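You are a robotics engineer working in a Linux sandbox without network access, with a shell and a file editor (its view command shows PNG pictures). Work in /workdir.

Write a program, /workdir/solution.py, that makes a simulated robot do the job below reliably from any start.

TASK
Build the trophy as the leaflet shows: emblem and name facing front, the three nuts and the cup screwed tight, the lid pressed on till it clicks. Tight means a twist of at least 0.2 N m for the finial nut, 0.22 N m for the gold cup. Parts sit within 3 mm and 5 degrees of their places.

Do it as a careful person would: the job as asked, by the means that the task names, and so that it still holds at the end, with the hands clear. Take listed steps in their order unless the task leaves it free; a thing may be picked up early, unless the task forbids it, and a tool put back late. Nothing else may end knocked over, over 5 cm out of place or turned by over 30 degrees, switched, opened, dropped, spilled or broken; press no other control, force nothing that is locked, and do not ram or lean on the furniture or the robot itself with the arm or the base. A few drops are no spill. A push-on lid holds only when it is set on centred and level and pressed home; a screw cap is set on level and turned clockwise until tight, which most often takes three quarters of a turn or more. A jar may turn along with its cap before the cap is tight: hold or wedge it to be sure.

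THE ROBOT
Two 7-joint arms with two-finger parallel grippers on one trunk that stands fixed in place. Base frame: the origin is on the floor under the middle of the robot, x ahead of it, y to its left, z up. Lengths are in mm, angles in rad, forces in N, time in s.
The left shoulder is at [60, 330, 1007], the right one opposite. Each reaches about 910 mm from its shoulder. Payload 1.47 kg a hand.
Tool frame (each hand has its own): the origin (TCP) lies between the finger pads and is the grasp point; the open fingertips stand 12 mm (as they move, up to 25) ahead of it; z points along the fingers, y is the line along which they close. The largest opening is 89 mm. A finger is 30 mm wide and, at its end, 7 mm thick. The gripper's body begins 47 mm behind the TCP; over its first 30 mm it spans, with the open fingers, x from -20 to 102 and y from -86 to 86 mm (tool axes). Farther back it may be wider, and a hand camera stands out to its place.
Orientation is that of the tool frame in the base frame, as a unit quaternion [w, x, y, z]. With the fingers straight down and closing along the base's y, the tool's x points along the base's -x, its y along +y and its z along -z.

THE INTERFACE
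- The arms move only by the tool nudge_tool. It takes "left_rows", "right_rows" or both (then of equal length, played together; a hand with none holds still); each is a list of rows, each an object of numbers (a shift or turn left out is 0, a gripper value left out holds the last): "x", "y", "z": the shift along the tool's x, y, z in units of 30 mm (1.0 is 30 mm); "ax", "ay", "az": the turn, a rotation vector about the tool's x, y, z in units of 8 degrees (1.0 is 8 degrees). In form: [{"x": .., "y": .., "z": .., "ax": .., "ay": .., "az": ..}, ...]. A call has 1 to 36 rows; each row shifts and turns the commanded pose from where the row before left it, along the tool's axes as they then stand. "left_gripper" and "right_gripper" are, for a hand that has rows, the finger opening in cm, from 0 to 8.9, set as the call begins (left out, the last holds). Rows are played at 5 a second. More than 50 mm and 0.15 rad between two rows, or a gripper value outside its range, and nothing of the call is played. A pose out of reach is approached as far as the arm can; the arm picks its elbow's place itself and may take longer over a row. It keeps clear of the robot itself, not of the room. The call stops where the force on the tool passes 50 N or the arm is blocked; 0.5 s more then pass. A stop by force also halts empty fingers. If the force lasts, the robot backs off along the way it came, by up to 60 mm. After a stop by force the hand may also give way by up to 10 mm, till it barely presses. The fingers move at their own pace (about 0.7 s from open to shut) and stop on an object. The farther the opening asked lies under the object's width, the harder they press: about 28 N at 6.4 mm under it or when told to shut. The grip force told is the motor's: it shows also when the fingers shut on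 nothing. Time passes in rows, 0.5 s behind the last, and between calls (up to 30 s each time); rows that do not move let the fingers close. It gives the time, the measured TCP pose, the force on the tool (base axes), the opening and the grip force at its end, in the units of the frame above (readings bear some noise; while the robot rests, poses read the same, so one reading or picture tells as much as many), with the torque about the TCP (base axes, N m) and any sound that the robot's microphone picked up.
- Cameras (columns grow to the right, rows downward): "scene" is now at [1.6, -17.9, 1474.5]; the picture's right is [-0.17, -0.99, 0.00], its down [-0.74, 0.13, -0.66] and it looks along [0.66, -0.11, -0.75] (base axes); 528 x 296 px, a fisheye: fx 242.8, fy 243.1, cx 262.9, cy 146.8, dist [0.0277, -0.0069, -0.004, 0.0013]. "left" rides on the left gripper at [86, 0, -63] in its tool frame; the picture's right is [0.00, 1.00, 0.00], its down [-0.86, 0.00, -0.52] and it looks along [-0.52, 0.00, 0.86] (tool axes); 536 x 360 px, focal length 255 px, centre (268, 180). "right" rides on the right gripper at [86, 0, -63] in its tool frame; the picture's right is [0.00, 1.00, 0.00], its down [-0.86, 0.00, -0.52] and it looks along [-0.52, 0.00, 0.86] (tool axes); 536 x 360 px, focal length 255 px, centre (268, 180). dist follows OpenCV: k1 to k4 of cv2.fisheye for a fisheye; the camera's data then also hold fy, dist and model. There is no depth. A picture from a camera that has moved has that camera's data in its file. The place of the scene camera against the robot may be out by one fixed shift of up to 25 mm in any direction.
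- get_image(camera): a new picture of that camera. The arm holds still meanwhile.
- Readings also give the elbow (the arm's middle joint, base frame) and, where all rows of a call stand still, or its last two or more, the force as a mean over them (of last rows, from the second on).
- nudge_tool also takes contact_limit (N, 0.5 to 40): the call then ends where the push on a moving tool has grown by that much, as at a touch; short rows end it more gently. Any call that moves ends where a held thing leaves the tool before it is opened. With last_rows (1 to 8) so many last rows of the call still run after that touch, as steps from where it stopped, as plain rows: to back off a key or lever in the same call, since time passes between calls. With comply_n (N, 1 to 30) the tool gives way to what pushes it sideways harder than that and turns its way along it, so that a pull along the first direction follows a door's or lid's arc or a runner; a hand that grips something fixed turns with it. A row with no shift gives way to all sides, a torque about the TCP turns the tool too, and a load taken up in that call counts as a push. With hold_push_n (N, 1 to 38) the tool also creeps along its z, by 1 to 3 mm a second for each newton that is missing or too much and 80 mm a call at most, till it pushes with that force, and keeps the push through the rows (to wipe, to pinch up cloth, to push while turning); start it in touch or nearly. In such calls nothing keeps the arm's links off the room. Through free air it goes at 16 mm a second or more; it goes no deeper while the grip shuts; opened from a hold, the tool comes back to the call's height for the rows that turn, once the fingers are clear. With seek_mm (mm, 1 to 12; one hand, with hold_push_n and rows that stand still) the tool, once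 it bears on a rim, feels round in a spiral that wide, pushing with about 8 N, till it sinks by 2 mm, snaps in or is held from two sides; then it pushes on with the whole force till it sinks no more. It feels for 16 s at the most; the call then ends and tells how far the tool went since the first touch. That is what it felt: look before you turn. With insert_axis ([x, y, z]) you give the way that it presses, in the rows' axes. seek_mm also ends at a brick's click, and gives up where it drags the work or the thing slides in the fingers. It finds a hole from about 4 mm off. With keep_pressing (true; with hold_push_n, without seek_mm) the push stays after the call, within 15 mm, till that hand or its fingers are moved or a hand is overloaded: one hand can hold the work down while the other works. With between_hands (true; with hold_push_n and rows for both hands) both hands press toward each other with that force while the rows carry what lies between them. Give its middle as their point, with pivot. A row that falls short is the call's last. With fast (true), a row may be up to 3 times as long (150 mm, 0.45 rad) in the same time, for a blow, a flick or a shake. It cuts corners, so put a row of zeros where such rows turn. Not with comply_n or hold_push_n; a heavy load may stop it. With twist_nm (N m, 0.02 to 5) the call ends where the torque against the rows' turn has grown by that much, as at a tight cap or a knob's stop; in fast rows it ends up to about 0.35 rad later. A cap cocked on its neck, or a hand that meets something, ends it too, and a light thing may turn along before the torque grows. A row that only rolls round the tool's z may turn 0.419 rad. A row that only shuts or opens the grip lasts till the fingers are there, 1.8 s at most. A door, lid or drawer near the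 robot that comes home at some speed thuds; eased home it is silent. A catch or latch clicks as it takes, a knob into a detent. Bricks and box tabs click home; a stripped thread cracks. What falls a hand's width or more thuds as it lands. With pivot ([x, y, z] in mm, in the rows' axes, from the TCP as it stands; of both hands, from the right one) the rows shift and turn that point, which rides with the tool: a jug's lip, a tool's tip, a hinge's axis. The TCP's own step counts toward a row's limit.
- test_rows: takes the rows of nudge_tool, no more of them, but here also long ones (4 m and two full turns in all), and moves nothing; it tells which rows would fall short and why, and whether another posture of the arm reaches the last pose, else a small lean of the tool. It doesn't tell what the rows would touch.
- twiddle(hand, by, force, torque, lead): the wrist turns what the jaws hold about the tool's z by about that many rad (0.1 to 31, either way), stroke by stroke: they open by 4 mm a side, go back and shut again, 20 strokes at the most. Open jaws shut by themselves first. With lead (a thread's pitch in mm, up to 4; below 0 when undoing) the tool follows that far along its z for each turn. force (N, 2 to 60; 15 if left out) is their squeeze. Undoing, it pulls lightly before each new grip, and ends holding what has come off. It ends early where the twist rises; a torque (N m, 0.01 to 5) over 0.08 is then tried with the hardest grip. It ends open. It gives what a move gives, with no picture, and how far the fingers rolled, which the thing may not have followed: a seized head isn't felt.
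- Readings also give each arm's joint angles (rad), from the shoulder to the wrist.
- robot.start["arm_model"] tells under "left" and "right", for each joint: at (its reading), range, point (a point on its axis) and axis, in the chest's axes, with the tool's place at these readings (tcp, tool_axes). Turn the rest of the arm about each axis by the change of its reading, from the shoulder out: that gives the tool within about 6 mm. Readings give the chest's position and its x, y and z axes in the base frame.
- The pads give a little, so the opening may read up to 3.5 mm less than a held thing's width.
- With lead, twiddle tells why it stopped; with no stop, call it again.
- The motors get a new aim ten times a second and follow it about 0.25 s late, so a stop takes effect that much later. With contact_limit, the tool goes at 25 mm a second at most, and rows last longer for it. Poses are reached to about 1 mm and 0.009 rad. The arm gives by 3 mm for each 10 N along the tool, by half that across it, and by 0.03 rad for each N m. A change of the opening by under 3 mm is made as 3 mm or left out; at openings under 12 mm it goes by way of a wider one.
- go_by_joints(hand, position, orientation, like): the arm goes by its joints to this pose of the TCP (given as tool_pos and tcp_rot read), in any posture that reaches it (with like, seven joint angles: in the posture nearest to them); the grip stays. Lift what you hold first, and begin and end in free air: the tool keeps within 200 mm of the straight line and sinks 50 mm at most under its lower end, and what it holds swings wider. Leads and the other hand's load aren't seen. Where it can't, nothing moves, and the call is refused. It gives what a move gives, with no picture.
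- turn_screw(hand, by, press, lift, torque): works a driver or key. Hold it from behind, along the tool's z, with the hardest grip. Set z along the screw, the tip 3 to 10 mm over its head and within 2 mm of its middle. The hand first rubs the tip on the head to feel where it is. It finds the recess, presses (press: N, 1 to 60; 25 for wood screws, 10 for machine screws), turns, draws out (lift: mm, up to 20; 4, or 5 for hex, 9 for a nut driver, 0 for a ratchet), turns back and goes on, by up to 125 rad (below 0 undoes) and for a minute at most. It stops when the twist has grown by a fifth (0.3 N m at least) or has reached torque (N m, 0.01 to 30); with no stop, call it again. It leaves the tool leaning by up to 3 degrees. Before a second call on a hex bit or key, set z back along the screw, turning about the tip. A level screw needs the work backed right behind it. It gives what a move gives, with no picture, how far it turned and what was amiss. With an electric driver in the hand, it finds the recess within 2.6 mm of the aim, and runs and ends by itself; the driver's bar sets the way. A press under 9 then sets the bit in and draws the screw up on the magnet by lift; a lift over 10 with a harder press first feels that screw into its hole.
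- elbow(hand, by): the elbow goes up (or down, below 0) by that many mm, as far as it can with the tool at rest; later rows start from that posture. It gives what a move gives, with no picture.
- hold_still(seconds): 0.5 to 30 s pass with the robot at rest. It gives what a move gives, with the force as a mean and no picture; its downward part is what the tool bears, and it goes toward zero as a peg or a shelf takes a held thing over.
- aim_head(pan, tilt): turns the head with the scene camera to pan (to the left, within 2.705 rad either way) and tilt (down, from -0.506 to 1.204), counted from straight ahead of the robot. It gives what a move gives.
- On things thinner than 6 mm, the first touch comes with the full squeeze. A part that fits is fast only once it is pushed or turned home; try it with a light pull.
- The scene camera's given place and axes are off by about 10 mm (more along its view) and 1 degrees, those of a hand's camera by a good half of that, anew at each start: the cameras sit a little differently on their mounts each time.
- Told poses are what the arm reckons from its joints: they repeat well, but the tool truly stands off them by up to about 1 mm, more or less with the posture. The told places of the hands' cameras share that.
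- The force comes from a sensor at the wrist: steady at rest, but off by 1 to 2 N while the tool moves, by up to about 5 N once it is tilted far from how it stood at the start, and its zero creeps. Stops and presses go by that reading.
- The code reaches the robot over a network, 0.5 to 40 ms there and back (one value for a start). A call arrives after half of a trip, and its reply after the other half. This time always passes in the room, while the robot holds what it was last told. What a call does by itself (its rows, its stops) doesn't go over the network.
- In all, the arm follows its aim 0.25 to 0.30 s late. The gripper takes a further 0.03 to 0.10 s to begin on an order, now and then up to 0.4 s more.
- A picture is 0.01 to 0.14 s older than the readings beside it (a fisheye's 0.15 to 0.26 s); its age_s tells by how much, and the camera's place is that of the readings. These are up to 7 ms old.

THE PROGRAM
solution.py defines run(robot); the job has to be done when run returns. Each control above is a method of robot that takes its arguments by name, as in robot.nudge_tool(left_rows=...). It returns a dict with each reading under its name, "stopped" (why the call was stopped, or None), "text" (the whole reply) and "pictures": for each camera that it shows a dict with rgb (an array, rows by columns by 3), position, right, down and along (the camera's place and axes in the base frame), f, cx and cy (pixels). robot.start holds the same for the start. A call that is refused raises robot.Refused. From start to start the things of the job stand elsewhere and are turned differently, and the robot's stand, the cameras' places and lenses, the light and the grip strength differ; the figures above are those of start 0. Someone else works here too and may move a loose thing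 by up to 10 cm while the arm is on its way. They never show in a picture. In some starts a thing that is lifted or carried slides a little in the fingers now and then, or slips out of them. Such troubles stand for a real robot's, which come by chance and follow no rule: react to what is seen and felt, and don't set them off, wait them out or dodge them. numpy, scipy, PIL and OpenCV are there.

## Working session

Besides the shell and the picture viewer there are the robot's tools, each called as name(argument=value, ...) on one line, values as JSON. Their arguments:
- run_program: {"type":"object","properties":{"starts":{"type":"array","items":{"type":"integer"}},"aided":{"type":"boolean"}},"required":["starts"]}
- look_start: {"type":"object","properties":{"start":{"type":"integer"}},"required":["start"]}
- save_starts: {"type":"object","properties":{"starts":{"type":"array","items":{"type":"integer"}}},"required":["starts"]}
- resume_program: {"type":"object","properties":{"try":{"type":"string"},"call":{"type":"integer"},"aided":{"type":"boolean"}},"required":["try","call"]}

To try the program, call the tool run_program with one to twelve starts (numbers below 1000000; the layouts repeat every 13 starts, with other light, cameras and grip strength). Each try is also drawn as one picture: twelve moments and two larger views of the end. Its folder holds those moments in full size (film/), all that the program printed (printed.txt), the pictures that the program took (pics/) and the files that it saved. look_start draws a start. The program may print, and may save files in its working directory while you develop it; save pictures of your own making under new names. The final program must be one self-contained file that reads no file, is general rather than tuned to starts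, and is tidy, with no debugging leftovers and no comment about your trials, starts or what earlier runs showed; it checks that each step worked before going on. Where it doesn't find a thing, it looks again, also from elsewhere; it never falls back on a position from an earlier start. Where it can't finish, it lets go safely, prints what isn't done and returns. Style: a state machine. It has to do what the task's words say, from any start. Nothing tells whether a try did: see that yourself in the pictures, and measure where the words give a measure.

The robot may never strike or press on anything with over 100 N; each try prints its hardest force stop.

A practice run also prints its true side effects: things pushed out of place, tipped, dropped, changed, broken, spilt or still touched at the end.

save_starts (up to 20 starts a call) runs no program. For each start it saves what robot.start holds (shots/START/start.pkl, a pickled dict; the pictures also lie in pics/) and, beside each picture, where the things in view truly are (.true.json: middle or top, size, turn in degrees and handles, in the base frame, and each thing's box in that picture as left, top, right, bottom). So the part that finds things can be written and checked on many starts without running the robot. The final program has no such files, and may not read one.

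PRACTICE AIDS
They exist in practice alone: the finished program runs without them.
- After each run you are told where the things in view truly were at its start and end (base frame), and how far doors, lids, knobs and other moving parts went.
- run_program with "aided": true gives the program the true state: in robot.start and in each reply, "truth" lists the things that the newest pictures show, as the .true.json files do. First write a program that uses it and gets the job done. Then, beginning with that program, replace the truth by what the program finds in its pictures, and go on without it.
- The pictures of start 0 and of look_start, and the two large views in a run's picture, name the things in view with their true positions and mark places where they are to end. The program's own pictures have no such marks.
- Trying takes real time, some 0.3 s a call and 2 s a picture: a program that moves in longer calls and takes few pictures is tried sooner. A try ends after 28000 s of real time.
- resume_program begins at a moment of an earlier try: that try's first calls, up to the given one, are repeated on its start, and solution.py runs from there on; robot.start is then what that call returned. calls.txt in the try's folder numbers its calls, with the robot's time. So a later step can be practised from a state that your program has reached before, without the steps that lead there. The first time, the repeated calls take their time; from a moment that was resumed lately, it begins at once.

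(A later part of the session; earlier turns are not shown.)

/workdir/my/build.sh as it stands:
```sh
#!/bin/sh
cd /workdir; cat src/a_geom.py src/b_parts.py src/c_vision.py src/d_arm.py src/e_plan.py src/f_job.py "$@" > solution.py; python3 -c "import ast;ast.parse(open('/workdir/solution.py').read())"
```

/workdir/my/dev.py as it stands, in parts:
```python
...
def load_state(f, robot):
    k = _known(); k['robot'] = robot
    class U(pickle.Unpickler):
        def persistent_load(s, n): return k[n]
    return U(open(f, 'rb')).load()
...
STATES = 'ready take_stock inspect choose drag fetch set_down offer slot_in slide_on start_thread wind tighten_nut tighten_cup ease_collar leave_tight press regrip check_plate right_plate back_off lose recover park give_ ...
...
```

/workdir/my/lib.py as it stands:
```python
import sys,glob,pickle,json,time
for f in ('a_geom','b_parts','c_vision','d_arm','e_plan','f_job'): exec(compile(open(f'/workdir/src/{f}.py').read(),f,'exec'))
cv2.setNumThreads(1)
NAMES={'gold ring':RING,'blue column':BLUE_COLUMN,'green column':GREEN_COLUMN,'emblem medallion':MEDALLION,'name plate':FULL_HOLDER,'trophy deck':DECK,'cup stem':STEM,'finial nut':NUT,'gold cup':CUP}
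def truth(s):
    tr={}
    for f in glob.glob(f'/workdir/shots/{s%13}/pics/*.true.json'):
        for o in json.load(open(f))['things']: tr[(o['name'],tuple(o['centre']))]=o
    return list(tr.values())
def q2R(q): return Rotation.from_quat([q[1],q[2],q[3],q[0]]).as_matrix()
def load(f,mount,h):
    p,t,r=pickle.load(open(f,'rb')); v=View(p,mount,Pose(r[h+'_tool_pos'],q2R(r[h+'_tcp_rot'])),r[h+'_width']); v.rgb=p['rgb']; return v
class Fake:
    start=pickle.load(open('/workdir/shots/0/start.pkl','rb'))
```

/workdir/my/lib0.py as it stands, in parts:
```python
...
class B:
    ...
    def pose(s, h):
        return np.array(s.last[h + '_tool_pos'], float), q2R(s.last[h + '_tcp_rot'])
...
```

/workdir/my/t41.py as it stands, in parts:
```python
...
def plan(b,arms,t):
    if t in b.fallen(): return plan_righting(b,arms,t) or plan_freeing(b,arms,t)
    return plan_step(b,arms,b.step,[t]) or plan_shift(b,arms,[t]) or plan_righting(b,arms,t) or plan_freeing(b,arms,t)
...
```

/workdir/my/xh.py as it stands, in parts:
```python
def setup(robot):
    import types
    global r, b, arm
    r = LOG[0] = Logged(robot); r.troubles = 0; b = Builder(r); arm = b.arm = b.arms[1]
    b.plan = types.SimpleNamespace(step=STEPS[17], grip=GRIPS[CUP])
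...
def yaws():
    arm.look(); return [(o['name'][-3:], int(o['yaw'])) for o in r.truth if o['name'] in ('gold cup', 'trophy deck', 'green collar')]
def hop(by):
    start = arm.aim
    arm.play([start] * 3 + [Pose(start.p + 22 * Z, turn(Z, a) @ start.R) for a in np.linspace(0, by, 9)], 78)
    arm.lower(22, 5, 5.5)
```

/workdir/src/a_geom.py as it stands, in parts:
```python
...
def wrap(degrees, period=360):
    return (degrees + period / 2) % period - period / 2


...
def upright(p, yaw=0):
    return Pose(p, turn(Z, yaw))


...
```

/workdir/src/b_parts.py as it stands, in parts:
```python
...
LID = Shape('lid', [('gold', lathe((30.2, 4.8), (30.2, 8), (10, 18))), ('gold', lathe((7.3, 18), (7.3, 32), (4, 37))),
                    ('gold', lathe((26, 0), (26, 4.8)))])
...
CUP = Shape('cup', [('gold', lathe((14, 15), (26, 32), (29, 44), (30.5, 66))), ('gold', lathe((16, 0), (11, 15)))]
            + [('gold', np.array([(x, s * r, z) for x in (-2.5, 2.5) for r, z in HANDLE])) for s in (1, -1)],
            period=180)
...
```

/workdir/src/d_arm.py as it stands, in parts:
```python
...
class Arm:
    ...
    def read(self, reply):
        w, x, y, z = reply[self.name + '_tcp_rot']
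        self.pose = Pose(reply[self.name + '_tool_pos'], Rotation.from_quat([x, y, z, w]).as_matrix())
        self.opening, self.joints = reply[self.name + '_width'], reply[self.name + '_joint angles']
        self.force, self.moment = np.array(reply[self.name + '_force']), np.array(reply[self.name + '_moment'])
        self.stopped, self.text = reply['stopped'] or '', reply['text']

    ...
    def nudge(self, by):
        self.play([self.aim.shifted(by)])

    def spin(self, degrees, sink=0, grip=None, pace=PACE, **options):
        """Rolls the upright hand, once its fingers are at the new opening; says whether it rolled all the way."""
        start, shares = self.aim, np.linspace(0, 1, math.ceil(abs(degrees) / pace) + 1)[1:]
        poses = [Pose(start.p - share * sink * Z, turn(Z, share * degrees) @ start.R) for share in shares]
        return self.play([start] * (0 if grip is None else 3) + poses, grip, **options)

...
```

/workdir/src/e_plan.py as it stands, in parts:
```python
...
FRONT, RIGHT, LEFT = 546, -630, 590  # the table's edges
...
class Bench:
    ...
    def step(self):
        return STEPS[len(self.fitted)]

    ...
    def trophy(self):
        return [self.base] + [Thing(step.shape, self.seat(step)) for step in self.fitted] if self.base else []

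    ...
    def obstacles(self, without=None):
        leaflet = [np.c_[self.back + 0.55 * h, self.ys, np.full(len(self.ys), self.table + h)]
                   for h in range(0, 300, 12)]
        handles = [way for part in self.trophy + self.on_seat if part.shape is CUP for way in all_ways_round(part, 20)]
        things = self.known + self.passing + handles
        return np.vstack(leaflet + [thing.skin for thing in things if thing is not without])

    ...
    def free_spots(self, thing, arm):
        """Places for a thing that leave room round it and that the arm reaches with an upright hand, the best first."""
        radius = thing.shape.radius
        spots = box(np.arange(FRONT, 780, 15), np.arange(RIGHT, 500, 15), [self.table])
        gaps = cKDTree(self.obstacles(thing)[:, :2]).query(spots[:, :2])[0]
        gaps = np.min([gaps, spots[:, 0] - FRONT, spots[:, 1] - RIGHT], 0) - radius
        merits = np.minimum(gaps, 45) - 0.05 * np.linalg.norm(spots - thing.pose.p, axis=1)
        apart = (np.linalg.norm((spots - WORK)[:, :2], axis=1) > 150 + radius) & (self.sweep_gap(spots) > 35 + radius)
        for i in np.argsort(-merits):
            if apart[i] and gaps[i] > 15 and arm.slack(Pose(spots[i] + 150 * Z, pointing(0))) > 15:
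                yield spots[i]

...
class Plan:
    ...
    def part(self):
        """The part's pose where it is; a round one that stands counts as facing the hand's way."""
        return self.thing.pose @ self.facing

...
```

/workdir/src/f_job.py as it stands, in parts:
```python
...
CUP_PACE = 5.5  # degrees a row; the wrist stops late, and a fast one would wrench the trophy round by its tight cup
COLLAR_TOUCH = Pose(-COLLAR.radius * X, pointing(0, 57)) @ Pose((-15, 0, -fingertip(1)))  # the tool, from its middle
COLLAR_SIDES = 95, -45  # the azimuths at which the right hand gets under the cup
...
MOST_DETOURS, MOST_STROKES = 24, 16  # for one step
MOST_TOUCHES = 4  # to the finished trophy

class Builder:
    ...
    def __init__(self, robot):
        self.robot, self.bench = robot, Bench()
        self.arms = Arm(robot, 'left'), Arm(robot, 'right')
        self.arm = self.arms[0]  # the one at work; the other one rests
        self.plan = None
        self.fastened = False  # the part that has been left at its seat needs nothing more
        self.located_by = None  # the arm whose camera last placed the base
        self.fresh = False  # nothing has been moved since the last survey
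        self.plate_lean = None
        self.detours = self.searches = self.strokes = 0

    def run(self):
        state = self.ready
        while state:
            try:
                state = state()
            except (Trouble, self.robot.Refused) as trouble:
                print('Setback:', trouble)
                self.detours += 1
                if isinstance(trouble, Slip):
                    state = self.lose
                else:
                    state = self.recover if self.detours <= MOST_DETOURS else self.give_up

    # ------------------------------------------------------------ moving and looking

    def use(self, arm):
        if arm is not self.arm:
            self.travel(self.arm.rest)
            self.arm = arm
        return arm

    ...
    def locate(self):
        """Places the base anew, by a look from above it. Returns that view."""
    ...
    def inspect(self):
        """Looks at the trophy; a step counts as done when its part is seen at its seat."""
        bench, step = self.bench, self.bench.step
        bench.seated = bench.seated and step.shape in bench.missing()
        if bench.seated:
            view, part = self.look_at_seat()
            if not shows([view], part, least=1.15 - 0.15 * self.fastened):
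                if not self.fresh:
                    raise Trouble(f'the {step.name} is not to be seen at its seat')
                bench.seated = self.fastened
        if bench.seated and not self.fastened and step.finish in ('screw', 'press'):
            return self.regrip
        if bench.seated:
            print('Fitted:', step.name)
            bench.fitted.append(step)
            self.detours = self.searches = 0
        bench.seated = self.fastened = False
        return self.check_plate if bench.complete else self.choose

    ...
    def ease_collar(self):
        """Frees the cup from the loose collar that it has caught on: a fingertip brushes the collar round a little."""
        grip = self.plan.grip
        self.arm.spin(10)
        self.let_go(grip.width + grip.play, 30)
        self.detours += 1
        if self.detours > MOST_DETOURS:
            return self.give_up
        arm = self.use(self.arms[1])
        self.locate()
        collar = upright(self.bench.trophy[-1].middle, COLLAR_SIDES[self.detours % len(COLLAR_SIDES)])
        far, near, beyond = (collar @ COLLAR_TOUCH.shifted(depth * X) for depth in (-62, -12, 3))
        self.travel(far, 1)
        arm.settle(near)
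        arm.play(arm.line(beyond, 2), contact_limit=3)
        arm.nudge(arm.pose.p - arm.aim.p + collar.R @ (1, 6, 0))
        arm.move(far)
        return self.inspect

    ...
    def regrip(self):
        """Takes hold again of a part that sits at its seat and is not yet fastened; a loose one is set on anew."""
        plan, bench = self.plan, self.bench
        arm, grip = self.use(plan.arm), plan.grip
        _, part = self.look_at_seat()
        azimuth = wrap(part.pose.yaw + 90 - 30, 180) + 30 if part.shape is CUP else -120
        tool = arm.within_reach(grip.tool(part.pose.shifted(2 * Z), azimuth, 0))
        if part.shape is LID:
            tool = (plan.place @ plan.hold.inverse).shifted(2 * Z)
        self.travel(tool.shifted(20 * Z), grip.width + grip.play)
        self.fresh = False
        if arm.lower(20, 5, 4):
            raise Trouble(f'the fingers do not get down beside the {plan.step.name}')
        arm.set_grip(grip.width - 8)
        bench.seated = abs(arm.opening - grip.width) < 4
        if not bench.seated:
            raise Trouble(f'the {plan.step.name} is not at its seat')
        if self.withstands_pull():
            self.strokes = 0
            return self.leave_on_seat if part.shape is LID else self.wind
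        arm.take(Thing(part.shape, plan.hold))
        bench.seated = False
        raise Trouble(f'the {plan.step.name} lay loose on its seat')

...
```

```bash
cd /workdir && rm -r src && cp -r my/src_bak12 src && python3 - <<'E'
p='src/e_plan.py'; s=open(p).read()
s=s.replace('''        gaps = cKDTree(self.obstacles(thing)[:, :2]).query(spots[:, :2])[0]
        gaps = np.min([gaps, spots[:, 0] - FRONT, spots[:, 1] - RIGHT], 0) - radius
        merits = np.minimum(gaps, 45) - 0.05 * np.linalg.norm(spots - thing.pose.p, axis=1)
''','''        to_edge = np.minimum(spots[:, 0] - FRONT, spots[:, 1] - RIGHT)  # what slips near the edge may roll off
        gaps = np.minimum(cKDTree(self.obstacles(thing)[:, :2]).query(spots[:, :2])[0], to_edge) - radius
        merits = np.minimum(gaps, 45) + 0.3 * np.minimum(to_edge, 110)
        merits -= 0.05 * np.linalg.norm(spots - thing.pose.p, axis=1)
''')
open(p,'w').write(s)
p='src/f_job.py'; s=open(p).read()
s=s.replace('''        arm.nudge(arm.pose.p - arm.aim.p + collar.R @ (1, 6, 0))
''','''        arm.aim = arm.pose
        arm.nudge(collar.R @ (1, 6, 0))
''')
s=s.replace("for depth in (-62, -12, 3))","for depth in (-62, -12, 4))")
s=s.replace('''        self.detours += 1
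        if self.detours > MOST_DETOURS:
            return self.give_up
        arm = self.use(self.arms[1])
        self.locate()
        collar = upright(self.bench.trophy[-1].middle, COLLAR_SIDES[self.detours % len(COLLAR_SIDES)])
''','''        self.brushes, self.snagged = self.brushes + 1, False
        if self.brushes > MOST_BRUSHES:
            return self.give_up
        arm = self.use(self.arms[1])
        self.locate()
        collar = upright(self.bench.trophy[-1].middle, COLLAR_SIDES[self.brushes % len(COLLAR_SIDES)])
''')
s=s.replace('''        self.plate_lean = None
        self.detours = self.searches = self.strokes = 0
''','''        self.snagged = False  # the cup feels tight, but its handles show that it has not come all the way round
        self.plate_lean = None
        self.detours = self.searches = self.strokes = self.brushes = 0
''')
s=s.replace('''                bench.seated = self.fastened
        if bench.seated and not self.fastened''','''                bench.seated = self.fastened
            elif step.shape is CUP and self.fastened and self.brushes < SURE_BRUSHES:
                self.fastened = -15 < wrap(part.pose.yaw - bench.base.pose.yaw - CUP_YAW, CUP.period) < 5
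                self.snagged = not self.fastened
        if bench.seated and not self.fastened''')
s=s.replace('''            return self.leave_on_seat if part.shape is LID else self.wind
''','''            return self.leave_on_seat if part.shape is LID else self.ease_collar if self.snagged else self.wind
''')
s=s.replace('''COLLAR_TOUCH =''','''CUP_YAW = -81  # degrees: how the cup stands at the end of its thread, if that took where the cup was set on
COLLAR_TOUCH =''')
s=s.replace('''MOST_TOUCHES = 4''','''SURE_BRUSHES, MOST_BRUSHES = 3, 10  # to the collar: till a cup that feels tight counts as tight at any yaw; in all
MOST_TOUCHES = 4''')
open(p,'w').write(s)
E
diff -r my/src_bak12 src | grep -c '^>'; awk 'length>120' src/*.py; grep -n "def on_table" -A8 src/c_vision.py; grep -h "shows cup" runs/062*/log.txt | grep "956\|955\|957" | cut -c1-100
```

```text
18
235:def on_table(thing):
236-    return freedom(x=5, y=5, rz=8 if thing.shape.period or thing.pose.lean > 1 else 0)
237-
238-
239-class Blob:
240-    """A patch of one tint in a view, to which shapes can be held."""
241-
242-    def __init__(self, view, pixels, blind):
243-        self.view, self.pixels, self.blind = view, pixels, blind
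    shows cup 0.83/209 at [634.7 -54.2 956. ] yaw -82.7 lean 0.0 moved [-0.1  0.2  0. ] 
    shows cup 0.88/200 at [632.5 -49.2 956. ] yaw -80.6 lean 0.0 moved [-0.1 -0.   0. ] 
    shows cup 0.85/195 at [634.9 -52.  956. ] yaw -80.4 lean 0.0 moved [-0.1  0.1  0. ] 
    shows cup 0.86/214 at [635.5 -52.5 956. ] yaw -80.7 lean 0.0 moved [-0.7  0.1  0. ] 
    shows cup 0.81/191 at [635.3 -51.4 956. ] yaw -80.1 lean 0.0 moved [0.3 0.3 0. ] 
    shows cup 0.87/207 at [634.5 -53.  956. ] yaw 40.6 lean 0.0 moved [-0.3  0.2  0. ] 
    shows cup 0.86/206 at [634.6 -53.1 956. ] yaw -80.5 lean 0.0 moved [-0.3 -0.1  0. ] 
    shows cup 0.87/210 at [635.3 -49.8 956. ] yaw -81.1 lean 0.0 moved [0.2 0.5 0. ] 
    shows cup 0.88/205 at [632.7 -48.9 956. ] yaw -14.5 lean 0.0 moved [-0.3  0.4  0. ] 
    shows cup 0.83/208 at [636. -49. 956.] yaw -80.3 lean 0.0 moved [0.3 0.5 0. ] 
    shows cup 0.85/203 at [635.4 -54.7 956. ] yaw 43.6 lean 0.0 moved [-0.4  0.2  0. ] 
```

```bash
cd /workdir && cat > my/x135.py <<'E'
def run(robot):
    setup(robot)
    r.n, name, d = load_state('/workdir/runs/047_start135/s0603_tighten.pkl', r); b.__dict__.update(d); r.n = 0
    global arm
    for a in b.arms: a.read(robot.start); a.aim = a.pose
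    arm = b.arm = b.plan.arm = b.arms[1]; b.detours = 1; b.strokes = 0
    b.bench.base.pose = upright((634, -53, b.bench.base.pose.p[2]), -11)
    hop(-180); arm.spin(70, 0, 40); print(yaws())
    state = b.wind; forced = False
    while r.n < 130:
        for n in STATES:
            if getattr(b, n) == state: name = n
        if name == 'choose': break
        if name == 'ease_collar' and not forced: forced = True; state = b.leave_tight
        state = state()
        print(r.n, name, b.snagged, b.fastened, yaws() if name in ('tighten_cup', 'regrip') else '')
E
my/build.sh my/dev.py my/xh.py my/x135.py
```

```text
(no output)
```

resume_program(try="046_start135", call=532, aided=true)

```text
start 135: the program ran to its end; ended at 1122 s after 62 calls; force stops 0; side effects: none; picture: runs/063_start135/film.png
truly, at the start (base frame, mm): gold ring middle [603.0, 39.0, 746.0], turned -82.0 degrees; gold ring middle [629.0, 107.0, 746.0], turned -109.0 degrees; blue column middle [734.0, 136.0, 775.0], turned -103.0 degrees; gold ring middle [604.0, 183.0, 746.0], turned -89.0 degrees; gold ring middle [672.0, 173.0, 746.0], turned -83.0 degrees; blue column middle [745.0, 195.0, 775.0], turned -102.0 degrees; gold ring middle [616.0, 294.0, 746.0], turned -82.0 degrees; gold ring middle [614.0, 239.0, 746.0], turned -91.0 degrees; green column middle [739.0, 284.0, 775.0], turned -100.0 degrees; emblem medallion middle [698.0, 376.0, 768.0], turned -84.0 degrees; name plate middle [609.0, 385.0, 763.0], turned -110.0 degrees; trophy deck middle [782.0, -225.0, 774.0], turned -83.0 degrees; cup stem middle [628.0, -327.0, 753.0], turned -106.0 degrees; green collar middle [607.0, -445.0, 745.0], turned -96.0 degrees; finial nut middle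 [598.0, -131.0, 753.0], turned -113.0 degrees; finial nut middle [652.0, -179.0, 753.0], turned -93.0 degrees
truly, at the end (base frame, mm): blue column middle [596.0, -96.0, 816.0], turned -99.0 degrees; blue column middle [615.0, 2.0, 816.0], turned -99.0 degrees; name plate middle [562.0, -38.0, 786.0], turned -101.0 degrees; trophy deck middle [634.0, -53.0, 897.0], turned -101.0 degrees; cup stem middle [634.0, -53.0, 900.0], turned -87.0 degrees; finial nut middle [615.0, 2.0, 886.0], turned -120.0 degrees; finial nut middle [691.0, -64.0, 886.0], turned -107.0 degrees; finial nut middle [595.0, -96.0, 886.0], turned -21.0 degrees; gold cup middle [634.0, -53.0, 956.0], turned -1.0 degrees; cup lid middle [704.0, -424.0, 758.0], turned -68.0 degrees; trophy base middle [632.0, -52.0, 811.0], turned -101.0 degrees; plate holder middle [612.0, 385.0, 747.0], turned -110.0 degrees; leaflet middle [924.0, 329.0, 873.0], turned -99.0 degrees
[('eck', -101), ('lar', -61), ('cup', 99)]
5 wind False False 
11 tighten_cup False False [('eck', -101), ('lar', -61), ('cup', 76)]
14 ease_collar False True 
16 inspect True False 
23 regrip True False [('eck', -101), ('lar', -61), ('cup', 76)]
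34 ease_collar False False 
37 inspect False False 
44 regrip False False [('eck', -101), ('lar', -71), ('cup', 86)]
46 wind False False 
57 tighten_cup False False [('eck', -101), ('lar', -71), ('cup', -1)]
60 leave_tight False True 
Fitted: cup
62 inspect False False
```

```bash
cd /workdir && my/build.sh && cp solution.py my/final_f.py && awk 'length>120' solution.py; cd my && python3 fake.py 1 9; cd ..; cat my/ends.py
```

```text
1 calls 422 rows 3340 cpu 11 *ring t0; *nut t0; *blue column t0; *cup t8 [('check_plate', '', -65), ('check_plate', '', -25), ('park', '', -30)]
9 calls 440 rows 3527 cpu 13 *nut t0; *nut t0; *nut t24; *ring t0; *cup t24 [('check_plate', '', -65), ('check_plate', '', -25), ('park', '', -30)]
import sys,glob,cv2,numpy as np
ims=[]
for d in sorted(glob.glob(f'/workdir/runs/{sys.argv[1]}_start*')):
    fs=sorted([f for f in glob.glob(d+'/pics/*.png') if 'scene' not in f],key=lambda f:int(f.split('/')[-1].split('_')[0]))
    a=cv2.imread(fs[-1]); b=cv2.imread(fs[-2])
    im=np.hstack([cv2.resize(a[:300,68:468],(300,225)),cv2.resize(b[:,88:448],(225,225))]); cv2.putText(im,d.split('start')[-1],(3,16),0,0.6,(0,0,255),2); ims.append(im)
while len(ims)%3: ims.append(ims[0]*0)
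cv2.imwrite('/workdir/my/v.png',np.vstack([np.hstack(ims[i:i+3]) for i in range(0,len(ims),3)]))
```

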